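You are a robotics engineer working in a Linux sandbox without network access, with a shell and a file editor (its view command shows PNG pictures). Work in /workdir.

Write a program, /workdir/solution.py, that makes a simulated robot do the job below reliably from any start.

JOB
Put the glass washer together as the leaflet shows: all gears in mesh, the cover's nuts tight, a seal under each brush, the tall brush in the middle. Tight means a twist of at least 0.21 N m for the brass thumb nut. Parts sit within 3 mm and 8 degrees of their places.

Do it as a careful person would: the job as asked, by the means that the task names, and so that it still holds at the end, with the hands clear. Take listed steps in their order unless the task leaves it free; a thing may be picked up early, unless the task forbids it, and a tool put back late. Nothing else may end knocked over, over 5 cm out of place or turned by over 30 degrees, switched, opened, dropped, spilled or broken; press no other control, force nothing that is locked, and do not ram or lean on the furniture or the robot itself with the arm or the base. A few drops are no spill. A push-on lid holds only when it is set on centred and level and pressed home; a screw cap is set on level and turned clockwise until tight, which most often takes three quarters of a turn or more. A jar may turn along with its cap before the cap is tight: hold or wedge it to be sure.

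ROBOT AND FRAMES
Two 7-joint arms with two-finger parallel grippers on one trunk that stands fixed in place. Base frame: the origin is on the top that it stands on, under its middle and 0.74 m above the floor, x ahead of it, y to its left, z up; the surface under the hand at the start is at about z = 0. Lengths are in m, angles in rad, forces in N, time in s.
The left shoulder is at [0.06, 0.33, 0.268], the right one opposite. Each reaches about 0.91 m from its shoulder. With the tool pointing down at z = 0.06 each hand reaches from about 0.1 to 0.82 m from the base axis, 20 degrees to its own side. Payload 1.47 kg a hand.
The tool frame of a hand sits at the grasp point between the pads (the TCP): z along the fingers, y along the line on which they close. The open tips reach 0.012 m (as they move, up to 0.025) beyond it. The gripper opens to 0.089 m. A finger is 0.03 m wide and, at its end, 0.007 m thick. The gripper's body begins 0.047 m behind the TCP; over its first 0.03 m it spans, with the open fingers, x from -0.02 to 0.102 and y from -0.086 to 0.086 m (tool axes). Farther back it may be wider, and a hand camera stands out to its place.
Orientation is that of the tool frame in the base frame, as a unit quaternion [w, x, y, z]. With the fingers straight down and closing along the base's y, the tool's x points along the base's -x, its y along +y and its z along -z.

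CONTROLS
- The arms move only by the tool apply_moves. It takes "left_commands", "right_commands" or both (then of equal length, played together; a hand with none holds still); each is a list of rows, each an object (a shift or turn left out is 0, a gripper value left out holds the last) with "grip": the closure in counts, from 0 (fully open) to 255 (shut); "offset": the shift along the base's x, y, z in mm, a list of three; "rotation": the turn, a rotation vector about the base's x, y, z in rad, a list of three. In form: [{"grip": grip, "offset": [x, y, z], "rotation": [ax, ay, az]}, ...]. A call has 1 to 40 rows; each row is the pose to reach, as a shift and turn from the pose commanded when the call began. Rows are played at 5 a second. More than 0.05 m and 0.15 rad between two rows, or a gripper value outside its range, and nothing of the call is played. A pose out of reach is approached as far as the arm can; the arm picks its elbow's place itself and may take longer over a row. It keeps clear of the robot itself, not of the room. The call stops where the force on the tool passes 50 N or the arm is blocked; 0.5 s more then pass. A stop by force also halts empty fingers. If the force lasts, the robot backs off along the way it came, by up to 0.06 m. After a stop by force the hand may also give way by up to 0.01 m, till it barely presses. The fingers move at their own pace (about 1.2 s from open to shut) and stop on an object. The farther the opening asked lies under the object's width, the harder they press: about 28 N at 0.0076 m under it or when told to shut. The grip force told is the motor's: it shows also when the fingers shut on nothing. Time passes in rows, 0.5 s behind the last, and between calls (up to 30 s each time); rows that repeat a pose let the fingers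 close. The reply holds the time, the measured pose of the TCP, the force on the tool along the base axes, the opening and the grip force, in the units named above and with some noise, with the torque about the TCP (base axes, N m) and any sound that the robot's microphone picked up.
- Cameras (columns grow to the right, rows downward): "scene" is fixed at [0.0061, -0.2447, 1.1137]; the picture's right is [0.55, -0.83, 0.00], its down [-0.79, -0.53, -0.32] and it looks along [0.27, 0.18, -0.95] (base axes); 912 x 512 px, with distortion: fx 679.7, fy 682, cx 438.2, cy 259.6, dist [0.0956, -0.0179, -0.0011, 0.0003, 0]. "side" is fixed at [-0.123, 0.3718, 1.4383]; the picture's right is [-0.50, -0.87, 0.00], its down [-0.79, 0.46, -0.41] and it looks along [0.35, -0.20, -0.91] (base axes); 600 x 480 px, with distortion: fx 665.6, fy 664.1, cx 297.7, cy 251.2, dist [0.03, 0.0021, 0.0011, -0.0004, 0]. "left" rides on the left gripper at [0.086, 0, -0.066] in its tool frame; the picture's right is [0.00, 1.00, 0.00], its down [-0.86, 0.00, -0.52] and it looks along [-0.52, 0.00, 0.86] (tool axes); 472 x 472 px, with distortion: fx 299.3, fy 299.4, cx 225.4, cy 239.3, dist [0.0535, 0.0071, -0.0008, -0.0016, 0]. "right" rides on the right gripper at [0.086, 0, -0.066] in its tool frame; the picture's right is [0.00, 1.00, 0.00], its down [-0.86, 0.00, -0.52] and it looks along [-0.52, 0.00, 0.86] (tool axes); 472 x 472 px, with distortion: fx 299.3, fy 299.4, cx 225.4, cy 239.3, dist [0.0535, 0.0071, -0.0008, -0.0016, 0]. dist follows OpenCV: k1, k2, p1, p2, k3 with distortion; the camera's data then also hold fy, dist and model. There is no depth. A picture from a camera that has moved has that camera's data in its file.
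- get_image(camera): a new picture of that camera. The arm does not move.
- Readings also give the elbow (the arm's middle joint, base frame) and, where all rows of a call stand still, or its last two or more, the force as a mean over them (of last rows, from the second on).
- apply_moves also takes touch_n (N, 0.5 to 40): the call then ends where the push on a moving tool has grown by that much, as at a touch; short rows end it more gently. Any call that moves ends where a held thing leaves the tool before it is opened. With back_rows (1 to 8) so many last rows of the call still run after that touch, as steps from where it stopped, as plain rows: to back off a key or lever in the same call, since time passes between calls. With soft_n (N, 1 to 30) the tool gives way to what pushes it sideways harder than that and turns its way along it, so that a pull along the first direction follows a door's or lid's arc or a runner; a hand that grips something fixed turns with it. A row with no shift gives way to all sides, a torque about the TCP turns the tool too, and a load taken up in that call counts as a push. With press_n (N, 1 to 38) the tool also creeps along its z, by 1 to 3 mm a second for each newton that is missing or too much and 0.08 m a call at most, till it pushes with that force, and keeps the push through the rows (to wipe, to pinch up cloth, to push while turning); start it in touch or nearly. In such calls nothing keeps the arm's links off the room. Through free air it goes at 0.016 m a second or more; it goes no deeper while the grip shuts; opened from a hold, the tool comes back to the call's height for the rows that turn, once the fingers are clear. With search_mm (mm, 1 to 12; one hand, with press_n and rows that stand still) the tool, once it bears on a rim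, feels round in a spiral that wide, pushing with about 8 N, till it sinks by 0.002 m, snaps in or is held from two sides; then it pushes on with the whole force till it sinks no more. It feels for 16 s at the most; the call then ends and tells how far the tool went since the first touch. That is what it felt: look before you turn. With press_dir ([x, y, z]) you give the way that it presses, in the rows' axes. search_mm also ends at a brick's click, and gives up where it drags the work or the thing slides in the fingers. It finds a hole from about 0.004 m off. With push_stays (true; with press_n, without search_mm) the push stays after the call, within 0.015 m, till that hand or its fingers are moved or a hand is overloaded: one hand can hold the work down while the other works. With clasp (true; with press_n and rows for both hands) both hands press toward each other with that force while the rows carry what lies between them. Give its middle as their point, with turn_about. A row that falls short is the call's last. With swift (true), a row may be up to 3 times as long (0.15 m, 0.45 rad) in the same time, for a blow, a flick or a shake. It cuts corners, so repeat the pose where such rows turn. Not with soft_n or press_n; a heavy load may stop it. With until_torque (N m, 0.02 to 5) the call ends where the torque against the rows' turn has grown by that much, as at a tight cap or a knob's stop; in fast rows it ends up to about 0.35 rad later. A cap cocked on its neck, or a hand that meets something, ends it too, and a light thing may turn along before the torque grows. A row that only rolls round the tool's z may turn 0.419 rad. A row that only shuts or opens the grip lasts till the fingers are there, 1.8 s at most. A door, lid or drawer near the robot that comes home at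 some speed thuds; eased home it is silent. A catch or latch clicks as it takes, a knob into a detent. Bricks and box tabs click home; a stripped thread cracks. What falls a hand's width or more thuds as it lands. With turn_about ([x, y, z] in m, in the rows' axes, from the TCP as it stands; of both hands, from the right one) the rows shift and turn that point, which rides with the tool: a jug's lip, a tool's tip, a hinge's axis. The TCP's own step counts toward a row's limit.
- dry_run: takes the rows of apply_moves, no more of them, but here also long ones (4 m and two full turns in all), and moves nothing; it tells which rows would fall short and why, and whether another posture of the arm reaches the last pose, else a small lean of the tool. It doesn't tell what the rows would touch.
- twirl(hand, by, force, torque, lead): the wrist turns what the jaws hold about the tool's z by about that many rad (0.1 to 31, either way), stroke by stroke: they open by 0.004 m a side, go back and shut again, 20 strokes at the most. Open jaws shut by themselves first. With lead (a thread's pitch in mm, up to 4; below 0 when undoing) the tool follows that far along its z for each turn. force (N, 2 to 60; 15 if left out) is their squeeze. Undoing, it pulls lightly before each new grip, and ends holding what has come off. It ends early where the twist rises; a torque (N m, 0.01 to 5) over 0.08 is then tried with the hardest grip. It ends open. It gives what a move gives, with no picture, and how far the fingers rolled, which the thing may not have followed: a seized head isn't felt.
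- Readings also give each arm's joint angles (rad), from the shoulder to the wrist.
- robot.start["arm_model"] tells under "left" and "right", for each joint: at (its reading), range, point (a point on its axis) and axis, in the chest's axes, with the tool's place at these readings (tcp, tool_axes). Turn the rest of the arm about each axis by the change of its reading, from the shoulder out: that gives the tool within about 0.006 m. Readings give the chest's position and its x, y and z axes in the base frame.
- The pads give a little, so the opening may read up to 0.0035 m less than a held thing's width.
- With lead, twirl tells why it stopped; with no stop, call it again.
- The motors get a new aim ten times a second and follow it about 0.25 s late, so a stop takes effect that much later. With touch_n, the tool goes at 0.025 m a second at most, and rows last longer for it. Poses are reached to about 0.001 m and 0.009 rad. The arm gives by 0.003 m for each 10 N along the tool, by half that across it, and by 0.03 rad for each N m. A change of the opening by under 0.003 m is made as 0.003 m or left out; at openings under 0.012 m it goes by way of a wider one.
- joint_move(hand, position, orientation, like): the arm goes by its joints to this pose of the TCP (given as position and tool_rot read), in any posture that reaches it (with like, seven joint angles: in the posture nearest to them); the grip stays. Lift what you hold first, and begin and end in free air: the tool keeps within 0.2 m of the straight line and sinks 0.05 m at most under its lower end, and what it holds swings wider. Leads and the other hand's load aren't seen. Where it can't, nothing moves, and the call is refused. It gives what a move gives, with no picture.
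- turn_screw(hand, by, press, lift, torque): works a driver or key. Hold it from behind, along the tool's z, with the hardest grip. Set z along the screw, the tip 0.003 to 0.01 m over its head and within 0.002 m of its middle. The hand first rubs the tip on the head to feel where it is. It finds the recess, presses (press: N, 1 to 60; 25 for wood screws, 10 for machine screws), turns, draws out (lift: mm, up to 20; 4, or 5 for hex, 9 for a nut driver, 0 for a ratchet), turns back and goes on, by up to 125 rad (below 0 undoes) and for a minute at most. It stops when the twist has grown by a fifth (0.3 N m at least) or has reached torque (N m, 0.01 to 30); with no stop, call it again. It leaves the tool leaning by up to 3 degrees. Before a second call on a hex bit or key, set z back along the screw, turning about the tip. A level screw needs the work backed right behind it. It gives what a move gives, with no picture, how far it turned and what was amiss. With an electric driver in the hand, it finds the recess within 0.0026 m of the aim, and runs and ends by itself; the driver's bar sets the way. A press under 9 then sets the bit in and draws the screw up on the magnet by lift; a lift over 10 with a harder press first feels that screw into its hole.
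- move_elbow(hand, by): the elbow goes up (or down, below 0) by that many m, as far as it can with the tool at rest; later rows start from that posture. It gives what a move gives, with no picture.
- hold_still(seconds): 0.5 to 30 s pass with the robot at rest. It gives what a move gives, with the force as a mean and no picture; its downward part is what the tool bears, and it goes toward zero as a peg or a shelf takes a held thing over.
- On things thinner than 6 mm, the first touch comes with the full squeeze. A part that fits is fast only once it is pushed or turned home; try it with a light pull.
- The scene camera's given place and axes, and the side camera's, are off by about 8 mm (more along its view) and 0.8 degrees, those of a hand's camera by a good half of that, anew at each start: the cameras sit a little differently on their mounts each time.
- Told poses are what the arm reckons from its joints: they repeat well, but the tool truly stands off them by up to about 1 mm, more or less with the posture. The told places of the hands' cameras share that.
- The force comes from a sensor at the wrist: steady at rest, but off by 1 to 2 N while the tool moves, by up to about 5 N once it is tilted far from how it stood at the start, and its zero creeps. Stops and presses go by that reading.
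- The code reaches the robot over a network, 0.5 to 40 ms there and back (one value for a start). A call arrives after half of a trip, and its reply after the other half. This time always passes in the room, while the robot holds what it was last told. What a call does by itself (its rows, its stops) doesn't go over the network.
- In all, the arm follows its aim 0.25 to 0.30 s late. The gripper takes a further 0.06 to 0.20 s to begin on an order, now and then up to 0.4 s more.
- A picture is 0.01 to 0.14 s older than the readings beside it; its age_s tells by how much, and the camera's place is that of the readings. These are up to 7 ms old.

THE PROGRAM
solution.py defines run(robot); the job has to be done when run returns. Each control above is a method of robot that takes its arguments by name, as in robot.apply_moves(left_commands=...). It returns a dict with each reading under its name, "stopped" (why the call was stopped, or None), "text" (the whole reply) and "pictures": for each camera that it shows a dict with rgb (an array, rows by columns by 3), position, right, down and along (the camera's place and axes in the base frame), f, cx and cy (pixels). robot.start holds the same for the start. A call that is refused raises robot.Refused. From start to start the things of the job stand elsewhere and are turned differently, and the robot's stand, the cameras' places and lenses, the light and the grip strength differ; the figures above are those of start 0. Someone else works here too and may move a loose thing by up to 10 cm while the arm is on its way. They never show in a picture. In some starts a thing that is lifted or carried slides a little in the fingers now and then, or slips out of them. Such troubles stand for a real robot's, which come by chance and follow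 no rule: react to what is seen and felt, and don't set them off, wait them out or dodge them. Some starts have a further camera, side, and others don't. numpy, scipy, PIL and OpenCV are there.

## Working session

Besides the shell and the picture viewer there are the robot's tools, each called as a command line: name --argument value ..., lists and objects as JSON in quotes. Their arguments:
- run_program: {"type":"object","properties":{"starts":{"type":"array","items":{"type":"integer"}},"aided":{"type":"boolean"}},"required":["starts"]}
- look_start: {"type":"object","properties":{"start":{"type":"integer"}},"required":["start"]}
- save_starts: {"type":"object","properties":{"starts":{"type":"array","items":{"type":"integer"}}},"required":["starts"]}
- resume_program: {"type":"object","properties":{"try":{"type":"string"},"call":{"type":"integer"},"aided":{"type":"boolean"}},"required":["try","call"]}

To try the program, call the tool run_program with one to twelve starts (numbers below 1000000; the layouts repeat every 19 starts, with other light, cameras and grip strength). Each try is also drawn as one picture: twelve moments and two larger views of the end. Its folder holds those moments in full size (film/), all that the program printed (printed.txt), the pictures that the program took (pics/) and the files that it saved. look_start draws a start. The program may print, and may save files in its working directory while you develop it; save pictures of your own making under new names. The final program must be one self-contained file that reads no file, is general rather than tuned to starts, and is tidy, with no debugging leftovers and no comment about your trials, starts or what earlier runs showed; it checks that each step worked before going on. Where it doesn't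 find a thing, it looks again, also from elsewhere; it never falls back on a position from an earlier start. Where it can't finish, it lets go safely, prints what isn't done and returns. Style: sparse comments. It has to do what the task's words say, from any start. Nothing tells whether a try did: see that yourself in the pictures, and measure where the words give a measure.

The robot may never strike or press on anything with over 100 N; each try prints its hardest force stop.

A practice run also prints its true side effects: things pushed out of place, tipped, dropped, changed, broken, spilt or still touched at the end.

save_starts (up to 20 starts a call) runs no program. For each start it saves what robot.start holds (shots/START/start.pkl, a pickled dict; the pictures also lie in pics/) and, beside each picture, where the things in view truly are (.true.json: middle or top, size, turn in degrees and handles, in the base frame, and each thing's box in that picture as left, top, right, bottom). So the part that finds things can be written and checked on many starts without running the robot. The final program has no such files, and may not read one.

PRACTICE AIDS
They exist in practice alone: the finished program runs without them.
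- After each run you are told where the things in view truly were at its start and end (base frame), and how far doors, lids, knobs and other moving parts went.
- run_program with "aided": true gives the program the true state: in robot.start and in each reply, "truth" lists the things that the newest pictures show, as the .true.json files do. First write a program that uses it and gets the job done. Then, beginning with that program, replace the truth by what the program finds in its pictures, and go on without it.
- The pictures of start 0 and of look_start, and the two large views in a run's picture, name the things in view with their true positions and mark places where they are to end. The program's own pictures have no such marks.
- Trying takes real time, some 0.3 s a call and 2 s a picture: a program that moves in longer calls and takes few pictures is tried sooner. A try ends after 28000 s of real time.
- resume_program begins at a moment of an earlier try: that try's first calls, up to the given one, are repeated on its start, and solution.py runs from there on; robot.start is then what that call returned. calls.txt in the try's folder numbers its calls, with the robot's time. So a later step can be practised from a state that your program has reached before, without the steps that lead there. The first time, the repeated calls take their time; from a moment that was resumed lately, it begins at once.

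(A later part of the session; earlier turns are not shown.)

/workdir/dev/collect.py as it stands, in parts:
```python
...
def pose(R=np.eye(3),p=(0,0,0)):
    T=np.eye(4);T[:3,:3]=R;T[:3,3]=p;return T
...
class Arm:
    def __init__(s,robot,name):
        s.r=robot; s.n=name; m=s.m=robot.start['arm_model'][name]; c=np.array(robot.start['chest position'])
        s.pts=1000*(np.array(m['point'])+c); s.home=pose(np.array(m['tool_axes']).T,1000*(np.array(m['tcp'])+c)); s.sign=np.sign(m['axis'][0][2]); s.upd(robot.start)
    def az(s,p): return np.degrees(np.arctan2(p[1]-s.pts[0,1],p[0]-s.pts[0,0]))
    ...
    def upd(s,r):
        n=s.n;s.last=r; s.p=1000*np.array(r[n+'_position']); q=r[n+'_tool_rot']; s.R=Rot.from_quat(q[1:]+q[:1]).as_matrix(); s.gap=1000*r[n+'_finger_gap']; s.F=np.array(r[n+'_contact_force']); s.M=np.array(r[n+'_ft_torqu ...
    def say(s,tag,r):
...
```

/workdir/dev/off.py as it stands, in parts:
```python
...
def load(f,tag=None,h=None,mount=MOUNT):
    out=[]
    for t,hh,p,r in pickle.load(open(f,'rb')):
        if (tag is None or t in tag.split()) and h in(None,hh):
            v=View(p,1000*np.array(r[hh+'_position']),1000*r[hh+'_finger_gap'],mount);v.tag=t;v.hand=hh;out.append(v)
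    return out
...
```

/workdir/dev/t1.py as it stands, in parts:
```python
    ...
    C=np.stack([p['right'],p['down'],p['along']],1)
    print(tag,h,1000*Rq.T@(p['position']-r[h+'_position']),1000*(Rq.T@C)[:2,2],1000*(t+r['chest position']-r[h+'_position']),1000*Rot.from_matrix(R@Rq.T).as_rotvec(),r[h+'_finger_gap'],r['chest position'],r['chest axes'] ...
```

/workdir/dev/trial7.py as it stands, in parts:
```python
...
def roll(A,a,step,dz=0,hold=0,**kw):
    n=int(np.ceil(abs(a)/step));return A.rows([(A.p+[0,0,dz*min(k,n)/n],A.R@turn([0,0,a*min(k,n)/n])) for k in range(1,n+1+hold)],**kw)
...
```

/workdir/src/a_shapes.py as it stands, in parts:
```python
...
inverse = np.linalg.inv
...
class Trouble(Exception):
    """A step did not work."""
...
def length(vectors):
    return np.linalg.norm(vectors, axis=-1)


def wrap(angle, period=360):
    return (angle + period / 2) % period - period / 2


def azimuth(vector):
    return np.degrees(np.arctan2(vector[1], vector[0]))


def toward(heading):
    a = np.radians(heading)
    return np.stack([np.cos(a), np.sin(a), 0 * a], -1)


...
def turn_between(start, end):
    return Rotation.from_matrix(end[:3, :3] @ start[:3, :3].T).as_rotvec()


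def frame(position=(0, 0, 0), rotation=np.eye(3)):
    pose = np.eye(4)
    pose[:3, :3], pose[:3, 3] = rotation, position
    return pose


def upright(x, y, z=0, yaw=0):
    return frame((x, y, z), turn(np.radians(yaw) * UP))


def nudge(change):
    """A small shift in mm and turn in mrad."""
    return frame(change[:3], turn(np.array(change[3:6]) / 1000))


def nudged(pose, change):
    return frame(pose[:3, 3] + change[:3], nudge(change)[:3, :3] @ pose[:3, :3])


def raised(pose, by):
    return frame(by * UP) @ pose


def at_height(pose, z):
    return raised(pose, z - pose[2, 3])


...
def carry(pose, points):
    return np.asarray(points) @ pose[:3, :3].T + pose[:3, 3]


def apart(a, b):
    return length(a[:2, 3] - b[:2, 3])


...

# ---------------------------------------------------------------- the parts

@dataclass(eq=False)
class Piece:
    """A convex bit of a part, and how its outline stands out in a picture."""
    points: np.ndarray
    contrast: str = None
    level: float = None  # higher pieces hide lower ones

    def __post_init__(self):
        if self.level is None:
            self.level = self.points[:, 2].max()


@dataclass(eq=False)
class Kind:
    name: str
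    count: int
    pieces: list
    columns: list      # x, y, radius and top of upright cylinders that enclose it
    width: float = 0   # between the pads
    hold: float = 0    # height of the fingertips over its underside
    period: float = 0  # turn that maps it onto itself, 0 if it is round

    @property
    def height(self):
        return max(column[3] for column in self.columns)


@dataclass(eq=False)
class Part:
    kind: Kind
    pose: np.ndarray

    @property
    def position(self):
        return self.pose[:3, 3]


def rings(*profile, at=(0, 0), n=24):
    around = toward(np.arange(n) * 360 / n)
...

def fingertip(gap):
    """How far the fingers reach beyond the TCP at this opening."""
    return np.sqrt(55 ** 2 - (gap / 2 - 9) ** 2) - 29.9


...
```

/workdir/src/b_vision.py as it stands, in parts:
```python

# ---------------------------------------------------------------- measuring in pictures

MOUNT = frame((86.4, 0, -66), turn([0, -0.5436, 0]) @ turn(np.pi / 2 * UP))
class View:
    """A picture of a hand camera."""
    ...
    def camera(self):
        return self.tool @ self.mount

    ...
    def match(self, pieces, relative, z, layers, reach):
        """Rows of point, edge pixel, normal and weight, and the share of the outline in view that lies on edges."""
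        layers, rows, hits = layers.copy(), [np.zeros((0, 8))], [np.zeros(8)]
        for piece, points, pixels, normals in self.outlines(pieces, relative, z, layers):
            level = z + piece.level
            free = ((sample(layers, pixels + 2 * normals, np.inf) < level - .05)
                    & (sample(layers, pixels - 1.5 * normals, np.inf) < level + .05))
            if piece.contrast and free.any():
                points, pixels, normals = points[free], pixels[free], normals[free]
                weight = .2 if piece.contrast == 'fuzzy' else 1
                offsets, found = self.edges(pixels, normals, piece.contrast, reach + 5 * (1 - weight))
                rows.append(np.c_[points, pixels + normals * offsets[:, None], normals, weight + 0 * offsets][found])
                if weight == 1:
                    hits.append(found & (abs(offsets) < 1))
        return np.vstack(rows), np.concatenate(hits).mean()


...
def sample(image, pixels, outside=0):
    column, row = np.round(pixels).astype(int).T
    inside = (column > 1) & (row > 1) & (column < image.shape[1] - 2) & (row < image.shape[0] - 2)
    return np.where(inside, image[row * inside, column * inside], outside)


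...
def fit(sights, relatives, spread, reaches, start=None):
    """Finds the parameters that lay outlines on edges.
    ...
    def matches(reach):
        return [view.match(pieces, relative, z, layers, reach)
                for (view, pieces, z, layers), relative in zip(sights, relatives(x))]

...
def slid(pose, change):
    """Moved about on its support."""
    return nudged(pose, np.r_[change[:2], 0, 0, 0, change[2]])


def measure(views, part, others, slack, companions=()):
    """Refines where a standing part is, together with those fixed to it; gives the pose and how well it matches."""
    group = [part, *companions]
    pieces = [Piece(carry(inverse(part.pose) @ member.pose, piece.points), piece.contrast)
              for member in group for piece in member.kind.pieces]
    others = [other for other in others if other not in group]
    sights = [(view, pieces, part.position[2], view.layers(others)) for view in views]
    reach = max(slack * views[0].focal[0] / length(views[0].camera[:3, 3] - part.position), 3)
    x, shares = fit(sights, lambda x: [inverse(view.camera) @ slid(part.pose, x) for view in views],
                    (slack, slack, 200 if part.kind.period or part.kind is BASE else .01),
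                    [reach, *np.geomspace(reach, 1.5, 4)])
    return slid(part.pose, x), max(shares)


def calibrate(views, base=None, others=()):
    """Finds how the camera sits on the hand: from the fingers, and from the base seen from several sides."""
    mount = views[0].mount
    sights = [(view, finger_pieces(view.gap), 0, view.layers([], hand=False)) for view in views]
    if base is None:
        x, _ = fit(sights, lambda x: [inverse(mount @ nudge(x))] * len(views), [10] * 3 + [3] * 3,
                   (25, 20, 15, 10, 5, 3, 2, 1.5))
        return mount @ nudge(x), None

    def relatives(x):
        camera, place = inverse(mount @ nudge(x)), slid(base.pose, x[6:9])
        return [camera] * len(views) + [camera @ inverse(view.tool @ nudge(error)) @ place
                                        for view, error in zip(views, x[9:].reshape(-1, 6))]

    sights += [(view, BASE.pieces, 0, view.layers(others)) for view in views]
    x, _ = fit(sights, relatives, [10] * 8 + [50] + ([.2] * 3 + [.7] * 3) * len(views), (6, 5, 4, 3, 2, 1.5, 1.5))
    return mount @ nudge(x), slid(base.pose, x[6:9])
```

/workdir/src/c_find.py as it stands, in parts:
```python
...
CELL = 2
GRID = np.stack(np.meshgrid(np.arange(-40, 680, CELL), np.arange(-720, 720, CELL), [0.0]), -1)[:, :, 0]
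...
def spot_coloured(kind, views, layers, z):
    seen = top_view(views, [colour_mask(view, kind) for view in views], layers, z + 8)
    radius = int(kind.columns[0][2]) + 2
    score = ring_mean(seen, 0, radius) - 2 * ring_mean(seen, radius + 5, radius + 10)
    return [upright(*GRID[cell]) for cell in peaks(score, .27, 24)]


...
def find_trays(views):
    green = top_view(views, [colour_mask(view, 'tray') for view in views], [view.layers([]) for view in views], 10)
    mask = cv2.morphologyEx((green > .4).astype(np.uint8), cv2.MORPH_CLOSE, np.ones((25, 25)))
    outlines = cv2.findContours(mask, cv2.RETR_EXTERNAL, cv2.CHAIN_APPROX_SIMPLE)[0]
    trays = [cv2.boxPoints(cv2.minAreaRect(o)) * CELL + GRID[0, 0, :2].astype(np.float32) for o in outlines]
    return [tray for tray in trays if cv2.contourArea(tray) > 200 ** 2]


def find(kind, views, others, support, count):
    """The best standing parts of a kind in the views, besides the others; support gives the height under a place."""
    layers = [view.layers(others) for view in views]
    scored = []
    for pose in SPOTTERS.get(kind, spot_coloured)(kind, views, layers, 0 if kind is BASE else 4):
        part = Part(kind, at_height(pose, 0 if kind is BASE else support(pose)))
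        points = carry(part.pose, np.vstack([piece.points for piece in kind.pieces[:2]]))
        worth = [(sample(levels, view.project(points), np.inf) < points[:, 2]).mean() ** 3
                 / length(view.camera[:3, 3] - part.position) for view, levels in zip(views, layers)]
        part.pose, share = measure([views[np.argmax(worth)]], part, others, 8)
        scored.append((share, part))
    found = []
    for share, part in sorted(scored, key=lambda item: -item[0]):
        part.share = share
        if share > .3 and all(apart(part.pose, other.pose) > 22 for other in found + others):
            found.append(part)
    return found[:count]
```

View /tmp/a.png

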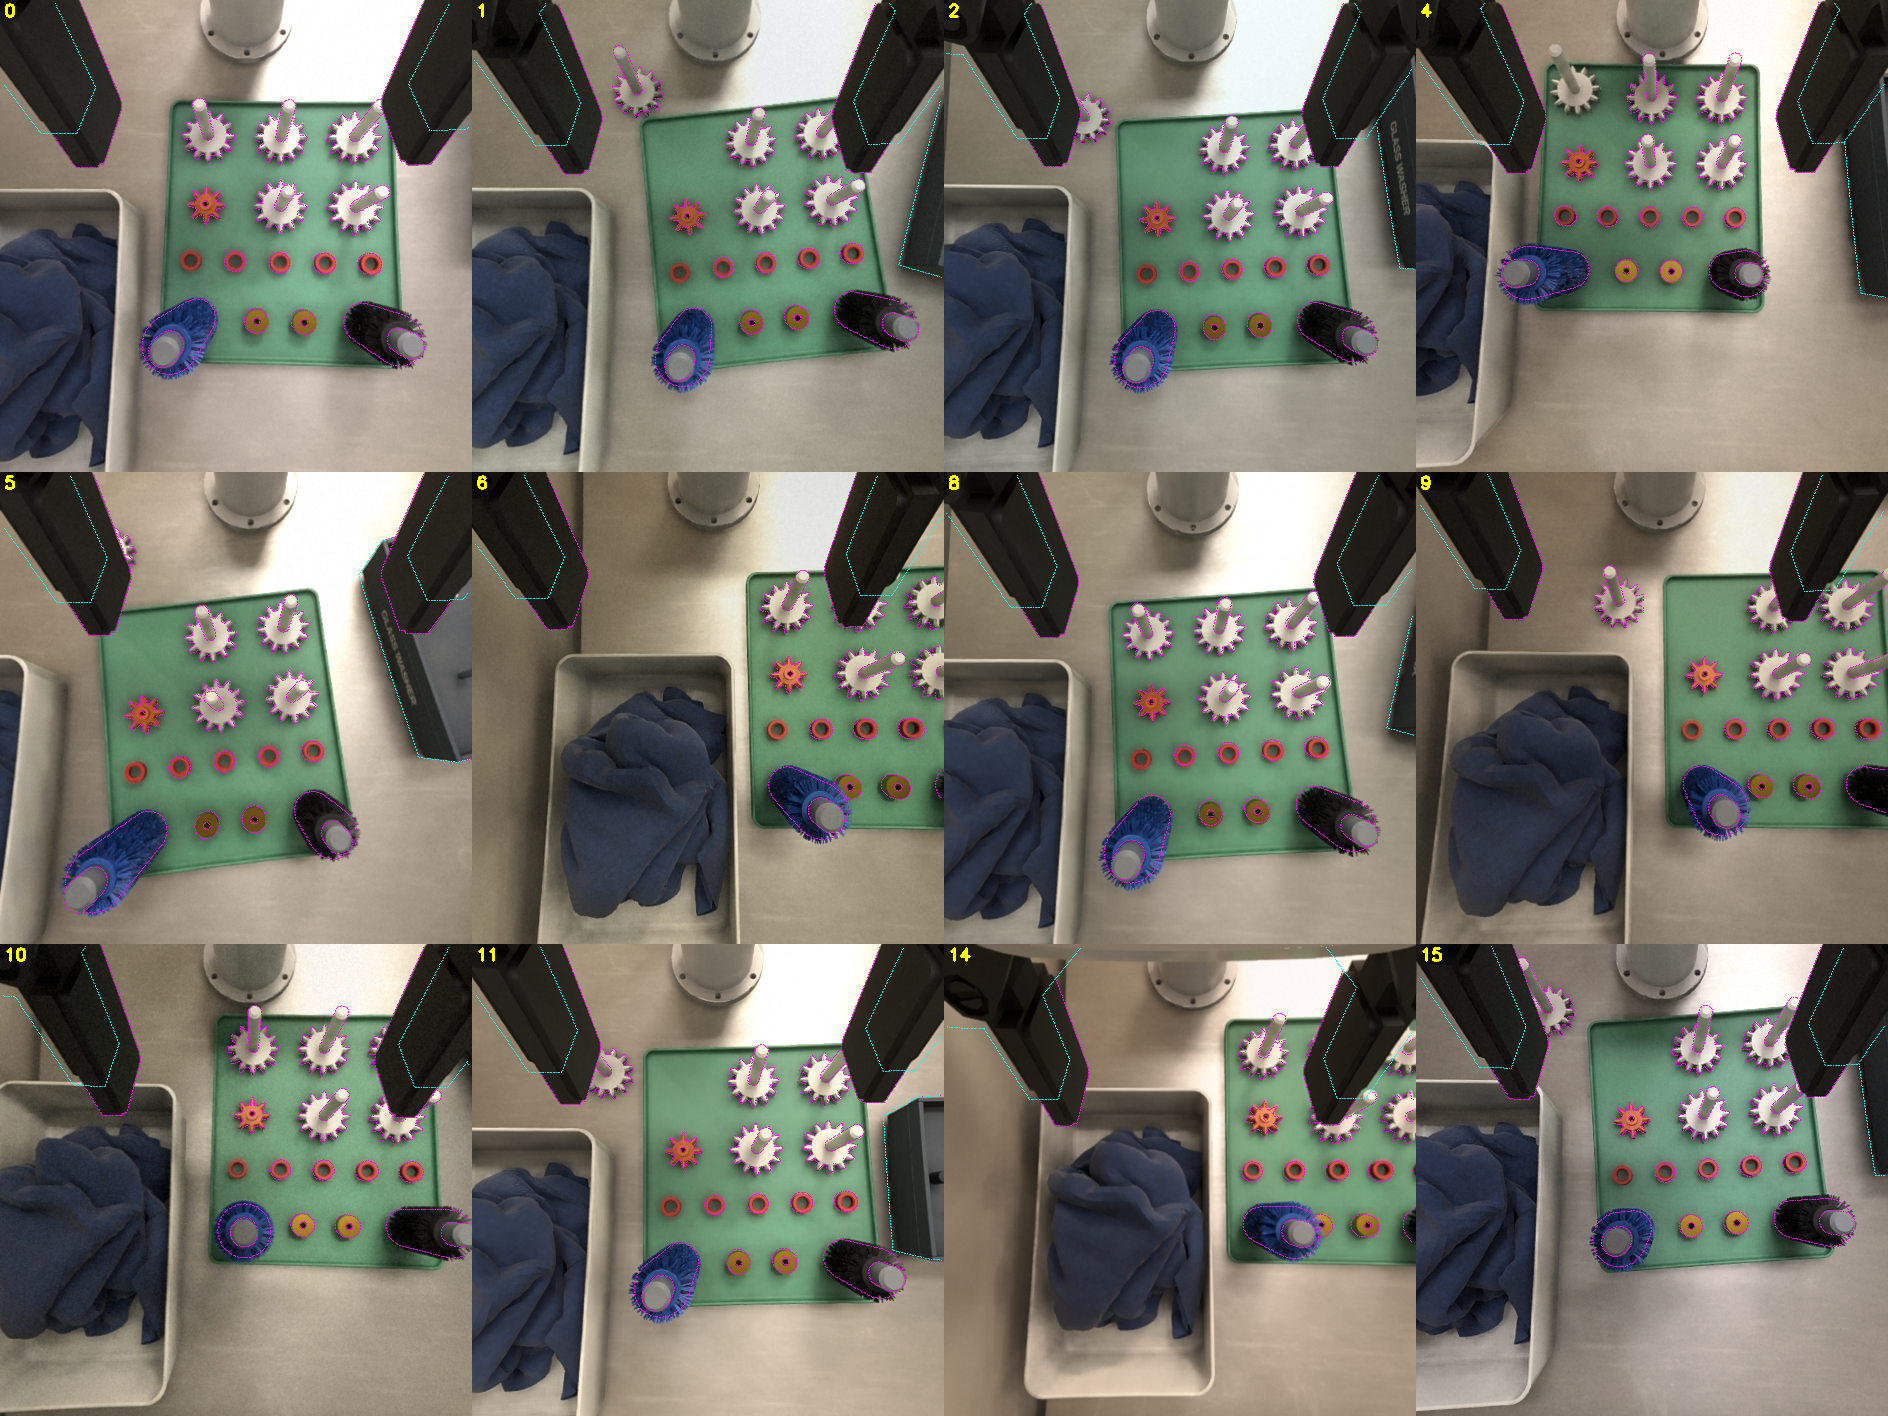

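```bash
cd /workdir && grep -h -o -i "stopped[^\n]\{0,420\}" runs/00[35]_start0/printed.txt runs/006_start0/printed.txt | cut -c1-420 | sed 's/[0-9.]\+/#/g' | sort | uniq -c | sort -rn | head -8; grep -h "Exception" runs/009_*/printed.txt | cut -c1-500 | sort | uniq | head -8; grep -h "jm " runs/009_start4/printed.txt | head -20; head -5 runs/009_start4/calls.txt
```

```text
     37 stopped i
      2 stopped: the grip shut o
      1 stopped': 
      1 stopped', 'text', 'take
    if 'blocked' in (r['stopped'] or ''): raise Exception(r['stopped'])
    if r['stopped']: raise Exception(r['stopped'])
Exception: stopped (left hand): the arm was blocked (forearm on something outside); the commanded pose is now the measured one
Exception: stopped (right hand): the arm was blocked (forearm on something outside); the commanded pose is now the measured one
Exception: stopped in row 5 (right hand): the arm was blocked (forearm on something outside); the commanded pose is now the measured one
1 1.2 s apply_moves
2 4.7 s joint_move
3 4.7 s get_image
4 6.1 s joint_move
5 8.0 s apply_moves
```

```bash
cd /workdir && grep -h -i "line\|commanded" runs/00[3567]_start0/printed.txt | sed 's/.*\(The call\|the call\|Row\|row\)/\1/' | cut -c1-400 | sed 's/[0-9.]\+/#/g' | sort | uniq -c | sort -rn | head; grep -h "ready\|insert" runs/006_start0/printed.txt | cut -c1-190 | head -14
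```

```text
     19 row's line, as far along as the tool got"}
      4 row # (right hand)': 'the arm was blocked (forearm on something outside); the commanded pose is now the measured one'}
      2 row # (right hand)': 'the held thing left the tool; the commanded pose is now the measured one'}
      1 rows
      1 row # (right hand)': 'the force on the tool passed its limit at # N (the readings are from after the stop); the commanded pose is now the measured one'}
      1   File "solution#py", line #, in run
      1   File "solution#py", line #, in put
      1   File "solution#py", line #, in go
      1   File "<frozen runpy>", line #, in _run_module_as_main
      1   File "<frozen runpy>", line #, in _run_code
r 29.5 ready [ 0.48 -0.34  0.  ][ 2.   -0.12 -7.9 ] [187.3  23.9  95.5] gap 46.4 26.9 F [-0.1 -0.2  0.1] [ 0.02 -0.02  0.  ] q3 0.091  
r 31.9 insert want 76.7 [-0.02  0.06  4.  ][-0.   -0.    2.08] [186.8  24.3  75.6] gap 46.4 27.2 F [-0.2 -0.3  0.7] [-0.04 -0.02  0.01] q3 0.096  the force on the tool changed by as much as 
r 51.8 ready [0.39 0.26 0.2 ][-3.78 -1.3  -1.39] [235.   18.6 158.7] gap 14.0 27.5 F [ 0.1 -0.1 -0.5] [0.02 0.   0.  ] q3 0.054  
r 55.0 insert want 125.0 [ 0.09 -0.14  4.9 ][2.48 5.08 9.37] [234.7  18.2 124.8] gap 14.0 27.7 F [-0.1 -0.5  0.4] [ 0.03 -0.01  0.  ] q3 0.058 : the force on the tool changed by as much as w
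r 74.5 ready [-0.32 -0.12  0.5 ][-0.12 -2.    0.08] [279.8  53.8 159. ] gap 14.0 28.1 F [ 0.  -0.2 -0.4] [0.03 0.   0.  ] q3 0.084  
r 78.0 insert want 125.0 [ 0.88 -0.22  5.5 ][2.36 5.87 0.08] [281.   53.7 125.4] gap 14.0 27.7 F [ 0.8 -0.4  0.7] [ 0.05 -0.07 -0.01] q3 0.087 : the force on the tool changed by as much as w
r 96.3 ready [ 0.2  -0.01  0.  ][ 0.92 -2.67  0.85] [315.9   8.4 158.5] gap 14.0 27.4 F [-0.1 -0.2 -0.3] [ 0.01 -0.01 -0.01] q3 0.019  
r 99.7 insert want 125.0 [ 0.5  -0.11  4.9 ][ 0.92 -2.67  0.85] [316.2   8.3 124.8] gap 14.0 28.1 F [-0.1 -0.3  0.5] [-0.04  0.04  0.02] q3 0.024 : the force on the tool changed by as much a
r 121.0 ready [ 0.17 -0.7   0.  ][-1.89 -0.65 -1.39] [325.8  88.8 158.5] gap 14.0 28.0 F [ 0.1 -0.1 -0.3] [0.   0.01 0.  ] q3 -0.016  
r 124.4 insert want 125.0 [-0.03  0.1   4.3 ][ 5.02  3.84 -1.39] [325.6  89.6 124.2] gap 14.0 27.9 F [ 0.1 -0.2  0.5] [-0.08 -0.01 -0.01] q3 -0.009 : the force on the tool changed by as much
r 144.1 ready [-0.04  0.27  0.5 ][4.47 0.04 0.85] [244.5  99.7 159. ] gap 14.0 28.3 F [ 0.  -0.2 -0.5] [0.03 0.01 0.  ] q3 0.054  
r 147.6 insert want 125.0 [-0.14  0.37  5.  ][ 1.8  -0.88 -8.1 ] [244.4  99.8 124.9] gap 14.0 28.0 F [-0.9 -0.1  0.6] [0.09 0.03 0.  ] q3 0.061 : the force on the tool changed by as much as 
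l 169.5 ready [-0.12  0.98  0.3 ][-7.32 -3.81 -6.98] [280.   54.9 169.3] gap 38.2 27.9 F [-0.6 -0.4 -2. ] [ 0.06 -0.1   0.01] q3 -0.003  
l 175.4 insert want 98.5 [ 0.78 -0.12  4.9 ][-1.33  1.5   1.49] [280.9  53.8  98.3] gap 38.2 27.9 F [ 0.   0.1 -1.5] [ 0.   -0.01  0.02] q3 0.007  the force on the tool changed by as much as
```

```bash
cd /workdir && python - <<'E'
s=open('src/a_shapes.py').read()
a=s.index('# ---------------------------------------------------------------- the parts');b=s.index('def fingertip')
s=s[:a]+'''# ---------------------------------------------------------------- the parts

@dataclass(eq=False)
class Piece:
    """A convex bit of a part, and how its outline stands out in a picture."""
    points: np.ndarray
    contrast: str = None
    level: float = None     # higher pieces hide lower ones
    foot: float = -np.inf   # the outline counts from this height up

    def __post_init__(self):
        if self.level is None:
            self.level = self.points[:, 2].max()


@dataclass(eq=False)
class Kind:
    name: str
    count: int
    pieces: list
    blocks: list       # the room that it takes up
    width: float = 0   # between the pads
    hold: float = 0    # height of the fingertips over its underside
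    period: float = 0  # turn that maps it onto itself, 0 if it is round

    def __post_init__(self):
        self.height = max(top for *_, top in self.blocks)
        self.radius = length(self.blocks[0][2:4]) + self.blocks[0][4]


@dataclass(eq=False)
class Part:
    kind: Kind
    pose: np.ndarray

    @property
    def position(self):
        return self.pose[:3, 3]


def rings(*profile, at=(0, 0), n=24):
    around = toward(np.arange(n) * 360 / n)
    return np.vstack([radius * around + (*at, z) for radius, z in profile])


def box(xs, ys, zs):
    return np.array(list(product(xs, ys, zs)), float)


def teeth(count, flank, contrast):
    tooth = [(r, side * w, z) for r, w in flank for side in (-1, 1) for z in (2.2, 9.8)]
    tooth = np.vstack([tooth, box((flank[0][0], flank[-1][0] - 1), (-.4, .4), (0, 12))])
    return [Piece(carry(upright(0, 0, 0, k * 360 / count), tooth), contrast) for k in range(count)]


def block(radius, top, at=(0, 0), half=(0, 0)):
    """An upright box with rounded corners."""
    return (*at, *half, radius, top)


def rim(w, h, radius, top):
    return [block(radius, top, at, half) for s in (-1, 1) for at, half in (((s * w, 0), (0, h)), ((0, s * h), (w, 0)))]


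def brush(name, count, height):
    pieces = [Piece(rings((23, 5), (23, height - 24)), 'fuzzy'),
              Piece(rings((11, height - 20), (11, height - 2), (9, height)), 'any', foot=height - 16)]
    return Kind(name, count, pieces, [block(26, height - 20), block(11, height)], 22, height - 18)


PITCH = 40.85
PINS = [(PITCH, PITCH), (0, 0), (-PITCH, PITCH), (-PITCH, -PITCH), (PITCH, -PITCH)]
DRIVE_PIN = (89.0, PITCH)
STUDS = [(-102.85, 0), (102.85, 0)]
TRAY_TOP, FLOOR, RIM, PIN_TOP, DRIVE_PIN_TOP, STUD_TOP, SHAFT_TOP = 5, 50, 68, 80.5, 66.5, 88, 135
PLATE, BOSS, THREAD = 4.7, 20.7, 1.3

BASE = Kind('base', 1,
            [Piece(box((-124.6, 124.6), (-86.7, 86.7), [RIM]), 'dark'),
             Piece(box((-124.6, 124.6), (-86.7, 86.7), (0, RIM))),
             Piece(rings((2.9, DRIVE_PIN_TOP - 1.3), (1.9, DRIVE_PIN_TOP), at=DRIVE_PIN), 'glint', RIM + 1)]
            + [Piece(rings((4, PIN_TOP - 2), (2.5, PIN_TOP), at=p), 'glint') for p in PINS]
            + [Piece(rings((3, 72), (3, STUD_TOP - 1), (2, STUD_TOP), at=p), 'any', foot=74) for p in STUDS],
            [block(0, FLOOR - 10, half=(124, 86)), *rim(122, 84, 2.6, RIM)]
            + [block(4, PIN_TOP, p) for p in PINS] + [block(5, STUD_TOP, p) for p in STUDS], period=360)
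PINION = Kind('pinion', 1,
              [Piece(rings((13.3, 0), (13.3, 12)), 'warm'), Piece(rings((3.3, 16)), 'any'),
               *teeth(8, [(12, 3), (18, 2.5), (23, .5)], 'warm')],
              [block(23, 12), block(8, 16)], 43, 2.5, 45)
GEAR = Kind('gear', 5,
            [Piece(rings((23.4, 0), (23.4, 12)), 'any'), Piece(rings((7, 12), (7, 83), (5, 85)), 'any', foot=50),
             *teeth(12, [(22, 3.9), (30, 2.7), (33, .9)], 'any')],
            [block(33, 12), block(7, 85)], 14, 50, 30)
COVER = Kind('cover', 1,
             [Piece(box((-125, 125), (-87, 87), (0, PLATE)), 'any'), Piece(rings((19, BOSS)), 'any'),
              Piece(rings((7.9, BOSS + .1)), 'dark')]
             + [Piece(rings((7.9, PLATE + .1), at=p), 'dark') for p in PINS if any(p)]
             + [Piece(rings((3.9, PLATE + .1), at=p), 'dark') for p in STUDS],
             [block(0, 0, half=(125, 87)), block(19, BOSS)], 38, 6.5, 180)
NUT = Kind('nut', 2, [Piece(rings((13.8, 4), (13.8, 15.3)), 'warm'), Piece(rings((4.15, 15.4)), 'dark')],
           [block(14, 15.3)], 28, 4)
SEAL = Kind('seal', 5, [Piece(rings((12.5, 0), (12.5, 10)), 'warm')], [block(12.5, 10)], 25, 2)
SHORT_BRUSH = brush('short brush', 4, 110)
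TALL_BRUSH = brush('tall brush', 1, 150)


'''+s[b:]+'''

def hand_discs(gap):
    """The hand's underside, as x, y, z and radius in the tool frame."""
    tip, half = fingertip(gap), gap / 2
    one = [(x, half + 3.5, tip, 3.5) for x in (-12, -6, 0, 6, 12)]
    one += [(x, half + y, tip - z, 6) for x in (-7, 7)
            for y, z in ((7, 11), (7, 25), (10, 40), (19, 48), (30, 56), (41, 64))]
    one += [(x, y, -47, 12) for x in (-12, 12) for y in (13, 40)] + [(0, 20, z, 38) for z in (-90, -140)]
    one += [(x, 0, z, 14) for x, z in ((45, -70), (64, -60), (80, -47), (92, -47), (92, -85))]
    return np.vstack([one, np.multiply(one, (1, -1, 1, 1))])
'''
open('src/a_shapes.py','w').write(s)
s=open('src/b_vision.py').read()
a=s.index('def measure');b=s.index('def calibrate')
s=s[:a]+'''def measure(view, group, others, slack):
    """Refines where the first of some parts that are fixed together stands; gives its pose and how well all match."""
    lead = group[0]
    layers = view.layers(others + group if len(group) > 1 else [other for other in others if other is not lead])
    within = [inverse(lead.pose) @ part.pose for part in group]
    reach = max(slack * view.focal[0] / length(view.camera[:3, 3] - lead.position), 2.5)
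    x, share = fit([(view, part.kind.pieces, part.position[2], layers) for part in group],
                   lambda x: inverse(view.camera) @ slid(lead.pose, x) @ within,
                   (slack / 4, slack / 4, 400 * slack / lead.kind.radius if lead.kind.period else .01),
                   [reach, *np.geomspace(reach, 1.5, 4)])
    return slid(lead.pose, x), share


'''+s[b:]
open('src/b_vision.py','w').write(s)
E
```

```text
(no output)
```

```bash
cd /workdir && python - <<'E'
s=open('src/b_vision.py').read()
a=s.index('def measure');b=s.index('def calibrate')
s=s[:a]+'''def measure(view, part, others, slack, riders=()):
    """Refines where a part stands, also by those that ride on it; gives its pose and how well it matches."""
    pieces = list(part.kind.pieces)
    for rider in riders:
        within = inverse(part.pose) @ rider.pose
        pieces += [Piece(carry(within, p.points), p.contrast, p.level + within[2, 3], p.foot + within[2, 3])
                   for p in rider.kind.pieces]
    layers = view.layers([other for other in others if other is not part and other not in riders])
    reach = max(slack * view.focal[0] / length(view.camera[:3, 3] - part.position), 2.5)
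    x, (share,) = fit([(view, pieces, part.position[2], layers)],
                      lambda x: [inverse(view.camera) @ slid(part.pose, x)],
                      (slack, slack, 1000 * slack / part.kind.radius if part.kind.period else .01),
                      [reach, *np.geomspace(reach, 1.5, 4)])
    return slid(part.pose, x), share


def measure_held(view, kind, grasp):
    """Refines how a part lies between the pads; gives its pose in the tool frame and how well it matches."""
    pads = frame((0, 0, fingertip(view.gap) - 8))

    def shifted(x):
        return pads @ nudge([*x[:5], 0]) @ inverse(pads) @ grasp @ nudge([0, 0, 0, 0, 0, x[5]])

    x, (share,) = fit([(view, kind.pieces, 0, view.layers([]))], lambda x: [inverse(view.mount) @ shifted(x)],
                      (1, .1, .5, .5, 5, 50 if kind.period else .01), (12, 12, 8, 5, 3, 2, 1.5))
    return shifted(x), share


'''+s[b:]
s=s.replace('''            free = ((sample(layers, pixels + 2 * normals, np.inf) < level - .05)
''','''            free = ((points[:, 2] > piece.foot) & (sample(layers, pixels + 2 * normals, np.inf) < level - .05)
''')
open('src/b_vision.py','w').write(s)
s=open('src/c_find.py').read()
s=s.replace("int(kind.columns[0][2]) + 2","int(kind.radius) + 2").replace("measure([views[np.argmax(worth)]], part","measure(views[np.argmax(worth)], part")
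s=s.replace('''        part.share = share
        if share > .3 and all(apart(part.pose, other.pose) > 22 for other in found + others):
''','''        alone = all(apart(part.pose, other.pose) > 22 for other in found + others)
        if alone and share > (.7 if kind in (BASE, COVER) else .5):
''')
open('src/c_find.py','w').write(s)
E
cat > src/d_bench.py <<'E'


# ---------------------------------------------------------------- the bench

NICHE_WIDTH, NICHE_FRONT, NICHE_HEIGHT = 490, 300, 602  # room that the arms may count on, before they see more


class Bench:
    """What is known to stand where."""

    def __init__(self):
        self.base = None
        self.loose = []
        self.fitted = []  # posed in the frame of the base
        self.trays = []

    def assembly(self):
        return [Part(part.kind, self.base.pose @ part.pose) for part in self.fitted]

    def parts(self):
        return ([self.base] if self.base else []) + self.assembly() + self.loose

    def support(self, pose):
        on_tray = any((abs(carry(inverse(at), pose[:3, 3]))[:2] < half).all() for at, half in self.trays)
        return TRAY_TOP if on_tray else 0

    def extent(self, side):
        """How far to the left (1) or right (-1) there is room."""
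        edges = [side * carry(at, box((-w, w), (-h, h), [0]))[:, 1] for at, (w, h) in self.trays]
        return max([NICHE_WIDTH] + [edge.max() + 170 for edge in edges])

    def crowding(self, tools, discs, margin, without=None):
        """A cost for each tool pose, for coming near known things or low over unknown ground."""
        groups = [(at, [block(0, -99, half=half), *rim(half[0] - 4, half[1] - 4, 4, 14)]) for at, half in self.trays]
        groups += [(p.pose, p.kind.blocks if p is not without else [block(p.kind.radius, -99)]) for p in self.parts()]
        groups += [(upright(0, 0), [block(70, 600), block(56, 330, (60, 330)), block(56, 330, (60, -330))])]
        points = tools[:, None, :3, 3] + discs[:, :3] @ tools[:, :3, :3].transpose(0, 2, 1)
        cost, outside = np.zeros(len(tools)), np.inf
        for pose, blocks in groups:
            local = carry(inverse(pose), points)
            for x, y, w, h, radius, top in blocks:
                beside = length(np.maximum(abs(local[..., :2] - (x, y)) - (w, h), 0)) - radius
                outside = np.minimum(outside, beside)
                clearance = np.maximum(beside - discs[:, 3], local[..., 2] - top).min(1)
                cost += np.maximum(1 - clearance / margin, 0) ** 2 * 10
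        unknown = np.interp(outside + np.minimum(discs[:, 3], 26), (15, 35, 70, 300), (-99, 120, 135, 170))
        return cost + np.maximum(unknown - points[..., 2], 0).max(1) / 8
E
cat > src/e_arm.py <<'E'


# ---------------------------------------------------------------- the arms

WIDE = 88.9


class Arm:
    def __init__(self, robot, name, bench):
        self.robot, self.name, self.bench = robot, name, bench
        self.side = 1 if name == 'left' else -1
        model = {key: np.array(value) for key, value in robot.start['arm_model'][name].items()}
        chest = frame(1000 * np.array(robot.start['chest position']), np.array(robot.start['chest axes']).T)
        self.axes = model['axis'] @ chest[:3, :3].T
        self.pivots = carry(chest, 1000 * model['point'])
        self.home = chest @ frame(1000 * model['tcp'], model['tool_axes'].T)
        self.home_joints, self.limits = model['at'], model['range'].T
        self.shoulder = self.pivots[0]
        self.mount = MOUNT
        self.load = None  # posed in the tool frame
        self.read(robot.start)
        self.aim = self.pose

    def read(self, reply):
        def value(key):
            return np.array(reply[f'{self.name}_{key}'])

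        self.pose = frame(1000 * value('position'), Rotation.from_quat(np.roll(value('tool_rot'), -1)).as_matrix())
        self.gap, self.joints = 1000 * float(value('finger_gap')), value('joint angles')
        self.force, self.twist = value('contact_force'), value('ft_torque')[2]

    def chain(self, joints):
        """Tool poses, joint axes and pivots for rows of joint angles."""
        link, axes, pivots = np.tile(np.eye(4), (len(joints), 1, 1)), [], []
        for axis, pivot, angles in zip(self.axes, self.pivots, (joints - self.home_joints).T):
            axes.append(link[:, :3, :3] @ axis)
            pivots.append(link[:, :3, :3] @ pivot + link[:, :3, 3])
            link[:, :3, :3] = link[:, :3, :3] @ Rotation.from_rotvec(np.outer(angles, axis)).as_matrix()
            link[:, :3, 3] = pivots[-1] - link[:, :3, :3] @ pivot
        return link @ self.home, np.stack(axes, 1), np.stack(pivots, 1)

    def solve(self, joints, goals, rounds, free=1):
        """Follows the goals with the least change of the joints; also gives what is left and the last Jacobian."""
        for _ in range(rounds):
            tools, axes, pivots = self.chain(joints)
            turns = Rotation.from_matrix(goals[:, :3, :3] @ tools[:, :3, :3].transpose(0, 2, 1)).as_rotvec()
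            error = np.c_[(goals - tools)[:, :3, 3] / 300, turns]
            slopes = np.dstack([np.cross(axes, tools[:, None, :3, 3] - pivots) / 300, axes]).transpose(0, 2, 1) * free
            back = slopes.transpose(0, 2, 1)
            step = (back @ np.linalg.solve(slopes @ back + 1e-4 * np.eye(6), error[..., None]))[..., 0]
            joints = joints + step / np.maximum(abs(step).max(1, keepdims=True) / .3, 1)
        return joints, 300 * length(error), slopes

    def strain(self, joints):
        """A cost for each posture, for leaving the room, nearing a joint's end or folding up too tightly."""
        tools, axes, pivots = self.chain(joints)
        elbow, wrist = pivots[:, 3], pivots[:, 5]
        forearm = axes[:, 4] * np.sign(((elbow - wrist) * axes[:, 4]).sum(1, keepdims=True))
        balls = [(elbow - 55 * axes[:, 3], 58), (elbow + 15 * axes[:, 3], 58),
                 *[(wrist + d * forearm, 48) for d in (0, 60, 120, 180)],
                 *[(tools[:, :3] @ (x, 0, z, 1), r) for x, z, r in ((0, -235, 45), (0, -60, 90), (90, -66, 25))]]
        extents, cost = (self.bench.extent(1), self.bench.extent(-1)), 0
        for centre, radius in balls:
            x, y, z = centre.T
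            ahead, above = x - NICHE_FRONT, z - NICHE_HEIGHT
            shelf = np.maximum(np.minimum(ahead, above), 0) - np.hypot(np.minimum(ahead, 0), np.minimum(above, 0))
            cost = np.maximum(cost, radius + np.max([shelf, y - extents[0], -y - extents[1]], 0))
        beyond = np.maximum(self.limits[0] - joints, joints - self.limits[1]).max(1)
        return cost + 200 * np.maximum(beyond + .2, 0) + np.maximum(170 - length(wrist - self.shoulder), 0) / 2

    def postures(self, goals, rise=0):
        """For each tool pose, the best way to hold the elbow for it and for a rise above it, and its cost."""
        way = np.sign(self.axes[0, 2])
        outward = azimuth((goals[:, :3, 3] - 250 * goals[:, :3, 2] - self.shoulder).T)
        joints = np.tile([0, -.2, 0, 2.2, 0, 1.2, 0], (len(goals), 1))
        joints[:, 0] = way * np.radians(outward)
        joints[:, 6] = -way * np.radians(wrap(azimuth(goals[:, :3, 1].T) + 90 - outward))
        joints, _, _ = self.solve(joints, goals, 12, np.arange(7) != 2)
        count, goals, joints = len(goals), np.tile(goals, (2, 1, 1)), np.tile(joints, (2, 1))
        swing, options = np.outer(np.repeat([1, -1], count), np.eye(7)[2]), []
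        for step in range(13):
            joints, miss, slopes = self.solve(joints, goals, 3)
            above, miss_above, _ = self.solve(joints, raised(goals, rise), 4 if rise else 1)
            cost = np.maximum(self.strain(joints), self.strain(above)) + np.maximum(miss + miss_above - 2, 0)
            options += [np.c_[cost + .15 * step, joints].reshape(2, count, 8)]
            idle = np.linalg.svd(slopes)[2][:, -1]
            swing = idle * np.where((idle * swing).sum(1, keepdims=True) < 0, -1, 1)
            joints = joints + .22 * swing
        options = np.vstack(options)
        best = options[options[..., 0].argmin(0), np.arange(count)]
        return best[:, 1:], best[:, 0] + .4 * abs(best[:, 7])

    def discs(self):
        discs = hand_discs(self.gap)
        if self.load:
            ends = carry(self.load.pose, [(0, 0, 0), (0, 0, self.load.kind.height)])
            discs = np.vstack([discs, np.c_[ends, [self.load.kind.radius] * 2]])
        return discs

    def route(self, goal):
        """Postures to swing through: from above where the tool is to above the goal."""
        def hazard(stops):
            joints = np.vstack([np.linspace(a, b, 22) for a, b in zip(stops, stops[1:])])
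            tools = self.chain(joints)[0]
            aside = np.minimum(length((tools - goal)[:, :2, 3]), length((tools - self.pose)[:, :2, 3]))
            crowding = self.bench.crowding(tools, self.discs(), 14) * np.interp(aside, (0, 20), (1, 2))
            return self.strain(joints).max() + crowding.max() + .01 * tools[[0, -1], 2, 3].sum() + len(stops)

        ends = np.vstack([self.joints, self.postures(goal[None], np.clip(260 - goal[2, 3], 0, 100))[0]])
        heights = range(110, 390, 20)
        lifts = np.array([at_height(end, max(z, end[2, 3])) for z in heights for end in (self.pose, goal)])
        routes = list(self.solve(np.tile(ends, (len(heights), 1)), lifts, 7)[0].reshape(-1, 2, 7))
        best = min(routes, key=hazard)
        if hazard(best) > 12:
            middles = self.chain(np.mean(routes, 1))[0]
            detours = [(stops, at_height(frame((x, 0, 0)) @ middle, max(z, 200)))
                       for stops, middle, z in zip(routes, middles, heights) for x in (-90, 0, 90)]
            vias = self.postures(np.array([pose for _, pose in detours]))[0]
            best = min([best] + [np.insert(stops, 1, via, 0) for (stops, _), via in zip(detours, vias)], key=hazard)
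        return best, hazard(best)

    def command(self, control, **arguments):
        """Runs a control; tells whether it ended at a touch."""
        try:
            reply = getattr(self.robot, control)(**arguments)
        except self.robot.Refused as refusal:
            raise Trouble(f'the {self.name} arm refused a move: {refusal}') from None
        self.read(reply)
        stopped = reply['stopped'] or ''
        if stopped:
            self.aim = self.pose
        if any(words in stopped for words in ('blocked', 'its limit', 'left the tool')):
            raise Trouble(stopped)
        return bool(stopped)

    def follow(self, poses, gap=None, **options):
        rows = [{'offset': (pose - self.aim)[:3, 3].tolist(), 'rotation': turn_between(self.aim, pose).tolist()}
                for pose in poses]
        if gap is not None:
            rows[0]['grip'] = float(np.clip(255 * (1 - gap / WIDE), 0, 255))
        touched = self.command('apply_moves', **{f'{self.name}_commands': rows}, **options)
        if not touched:
            self.aim = poses[-1]
        return touched

    def line(self, goal, step=35, **options):
        shift, swing = (goal - self.aim)[:3, 3], turn_between(self.aim, goal)
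        count = min(int(max(length(shift) / step, length(swing) / .14)) + 1, 40)
        return self.follow([nudged(self.aim, np.r_[shift, 1000 * swing] * k / count) for k in range(1, count + 1)],
                           **options)

    def rise(self, by, **options):
        self.line(raised(self.aim, by), **options)

    def lower(self, z, force, step=3):
        """Goes straight down to a height or a touch; gives the height reached."""
        start = self.aim
        if self.line(at_height(start, z), step, touch_n=force):
            self.aim = at_height(start, self.pose[2, 3])
        return self.pose[2, 3]

    def grip(self, gap):
        self.follow([self.aim], gap)

    def swing(self, joints, goal):
        self.command('joint_move', hand=self.name, position=(goal[:3, 3] / 1000).tolist(), like=joints.tolist(),
                     orientation=np.roll(Rotation.from_matrix(goal[:3, :3]).as_quat(), 1).tolist())
        self.aim = goal if length((goal - self.pose)[:3, 3]) < 3 else self.pose

    def travel(self, goal, gap=None):
        stops, hazard = self.route(goal)
        if hazard > 60:
            raise Trouble(f'the {self.name} arm has no clear way')
        tools = self.chain(stops)[0]
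        tools[-1] = at_height(goal, max(tools[-1, 2, 3] - 1, goal[2, 3]))
        if tools[0, 2, 3] > self.pose[2, 3] + 3:
            self.line(at_height(self.aim, tools[0, 2, 3]))
        for joints, tool in zip(stops[1:], tools[1:]):
            self.swing(joints, tool)
        if length((goal - self.aim)[:3, 3]) > .5 or (gap is not None and abs(gap - self.gap) > 3):
            self.line(goal, gap=gap)

    def settle(self, goal, point):
        """Goes to a pose nearby, and trims the aim till a point that rides with the tool is where it should be."""
        self.line(goal, 15)
        for _ in range(2):
            error = (carry(goal, point) - carry(self.pose, point)) * (1, 1, 0)
            if length(error) < .75:
                break
            self.line(frame(error) @ self.aim)

    def look(self):
        self.command('hold_still', seconds=.5)
        picture = self.robot.get_image(camera=self.name)['pictures'][self.name]
        return View(picture, self.pose[:3, 3], self.gap, self.mount)
E
python - <<'E'
s=open('/workdir/src/c_find.py').read()
a=s.index("    trays = [cv2.boxPoints");b=s.index("def find(kind")
s=s[:a]+'''    return [(upright(*GRID[0, 0, :2] + CELL * np.array(centre), 0, yaw), np.array(size) * CELL / 2)
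            for centre, size, yaw in map(cv2.minAreaRect, outlines) if min(size) * CELL > 150]


'''+s[b:]
open('/workdir/src/c_find.py','w').write(s)
E
```

```text
(no output)
```

```bash
cd /workdir && grep -A12 "grip seal" runs/007_start0/printed.txt | grep -v jm | sed 's/\[[^]]*\]\[[^]]*\]//' | cut -c1-150 | head -24; grep -h "twirl\|insert want 101\|grip nut" runs/006_start0/printed.txt | cut -c1-200 | head -12
```

```text
765 r 506.1 grip seal  [ 394.5 -181.6   32.4] gap 22.7 1.8 F [-0.5 -0.2  0.5] [ 0.   -0.04 -0.01] q3 0.044  
768 r 507.9 lift  [ 394.1 -182.1   82.3] gap 22.7 2.1 F [ 0.  -0.5 -0.3] [ 0.06 -0.02 -0.01] q3 0.047  
777 r 513.4 seal  [234.9  18.7 159.8] gap 22.7 1.7 F [ 0.1  0.1 -0.1] [-0.03  0.   -0.01] q3 0.042  
784 r 514.6 seal  [234.7  19.  158.5] gap 24.8 6.4 F [ 0.2 -0.7  3.9] [ 0.01 -0.05 -0.01] q3 0.044  
795 r 515.9 seal  [235.2  19.1 155. ] gap 24.8 8.9 F [-1.  -0.8  8.9] [-0.01  0.   -0.01] q3 0.045  
806 r 517.5 seal  [235.2  19.3 147. ] gap 24.8 7.6 F [ 1.  -0.5 10. ] [0.01 0.01 0.01] q3 0.047  
815 r 521.2 fork  [234.   16.1 170. ] gap 17.3 0.0 F [-0.4  0.  -0.5] [-0.01 -0.06 -0.01] q3 0.049  
824 r 523.3 push  [234.1  18.2 160.3] gap 17.3 0.7 F [-0.4 -0.4  1.4] [ 0.02 -0.07 -0.01] q3 0.058  the force on the tool changed by as much as was as
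859 r 527.4 push  [233.8  18.5 108.2] gap 16.9 0.1 F [-0.8 -1.1  2.9] [-0.06 -0.01 -0.01] q3 0.073 : the force on the tool changed by as much as was a
875 r 539.6 grip seal  [ 393.7 -237.1   32. ] gap 20.9 1.9 F [-0.3  0.   0.6] [-0.03 -0.04 -0.01] q3 0.003  
878 r 541.5 lift  [ 392.8 -236.5   81.9] gap 20.9 1.7 F [-0.3 -0.2 -0.3] [ 0.02 -0.05 -0.01] q3 0.01  
891 r 548.4 seal  [279.6  54.1 160. ] gap 20.9 2.5 F [ 0.  -0.4 -0.2] [ 0.04 -0.01 -0.01] q3 0.075  
896 r 549.5 seal  [281.4  54.6 157.1] gap 22.3 4.5 F [-0.5 -0.1  2.4] [-0.02  0.   -0.01] q3 0.075  
903 r 550.7 seal  [281.2  54.4 154.8] gap 23.0 9.8 F [ 0.7 -0.4  5.9] [-0.02 -0.04 -0.01] q3 0.075  
913 r 552.1 seal  [281.   54.3 147.8] gap 23.0 10.4 F [ 0.9 -0.9  9.3] [-0.08 -0.08  0.  ] q3 0.077  
921 r 556.0 fork  [278.5  52.9 170.6] gap 16.9 0.1 F [-0.6  0.   0. ] [-0.01 -0.09 -0.01] q3 0.08  
929 r 558.1 push  [279.3  54.3 146.3] gap 17.6 2.7 F [-4.5 -5.1 12.7] [-0.16  0.06 -0.01] q3 0.087  
949 r 560.6 push  [280.1  54.4 124.1] gap 16.6 0.1 F [-0.5 -0.7  2.5] [ 0.06 -0.03  0.01] q3 0.094 : the force on the tool changed by as much as was a
965 r 571.8 grip seal  [ 391.  -291.6   32.5] gap 19.4 5.1 F [-0.6  0.   1.7] [ 0.    0.   -0.01] q3 0.003  
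967 r 573.6 lift  [ 391.6 -292.6   82. ] gap 19.4 4.9 F [-0.5 -0.3 -0.3] [ 0.02 -0.07 -0.01] q3 0.007  
981 r 580.0 seal  [316.1   8.7 160. ] gap 19.4 5.0 F [-0.3  0.   0.2] [-0.01 -0.05  0.  ] q3 0.003  
991 r 581.6 seal  [316.2   9.1 158.2] gap 24.8 18.8 F [ 0.4 -0.2  3.2] [-0.02 -0.04  0.01] q3 0.005  
1000 r 583.0 seal  [316.2   9.2 157.9] gap 24.8 19.5 F [-2.5 -1.9 13.8] [-0.13  0.06 -0.02] q3 0.007  
1012 r 584.5 seal  [316.3   9.2 146.7] gap 24.8 19.3 F [-3.3 -3.4 15.4] [-0.07  0.03 -0.01] q3 0.009  
r 189.7 grip nut [ 0.   0.3 -0.1][-5.55  7.01 -7.13] [ 462.7 -265.3   33.6] gap 28.1 28.0 F [-0.3 -0.5  0. ] [ 0.03 -0.04  0.  ] q3 0.033  
r 199.9 insert want 101.6 [ 0.39  0.38 10.4 ][-2.65  3.    6.16] [382.6  41.8 107.8] gap 28.1 27.6 F [ 0.2 -0.2  0.5] [ 0.01 -0.01 -0.01] q3 0.058  the force on the tool changed by as much as was aske
r 266.0 twirl [382.8  41.1 104.6] gap 42.1 0.0 F [-0.1 -0.1  0. ] [-0.01 -0.02  0.  ] q3 -1.033  {'fingers rolled': 19.722, 'strokes': 7}
r 328.8 twirl [383.2  42.5 101.5] gap 42.1 0.0 F [0.2 0.1 0.1] [-0.03  0.03  0.  ] q3 -1.038  {'fingers rolled': 15.708, 'strokes': 6}
r 354.0 twirl [382.7  41.1  99.8] gap 40.0 0.0 F [ 0.1 -0.3 -0.1] [0.02 0.01 0.  ] q3 -0.565  the torque asked for {'fingers rolled': 2.548, 'strokes': 3}
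r 365.6 grip nut [ 0.  -0.1  0.1][-1.88 -0.68 -0.  ] [ 460.8 -314.    34.1] gap 28.1 27.6 F [ 0.5 -0.6  0.8] [0.01 0.02 0.  ] q3 0.0  
r 374.5 insert want 101.6 [ 0.07  0.18 19.6 ][-2.82  0.17  0.51] [178.1  66.6 117. ] gap 28.1 27.7 F [-0.1 -0.8  0.8] [0.03 0.   0.  ] q3 0.068  the force on the tool changed by as much as was asked; 
r 395.1 twirl [177.9  67.3 113.9] gap 0.0 21.8 F [-0.2 -0.4  0.1] [ 0.05 -0.03  0.  ] q3 0.202  {'fingers rolled': 2.793, 'strokes': 2}
```

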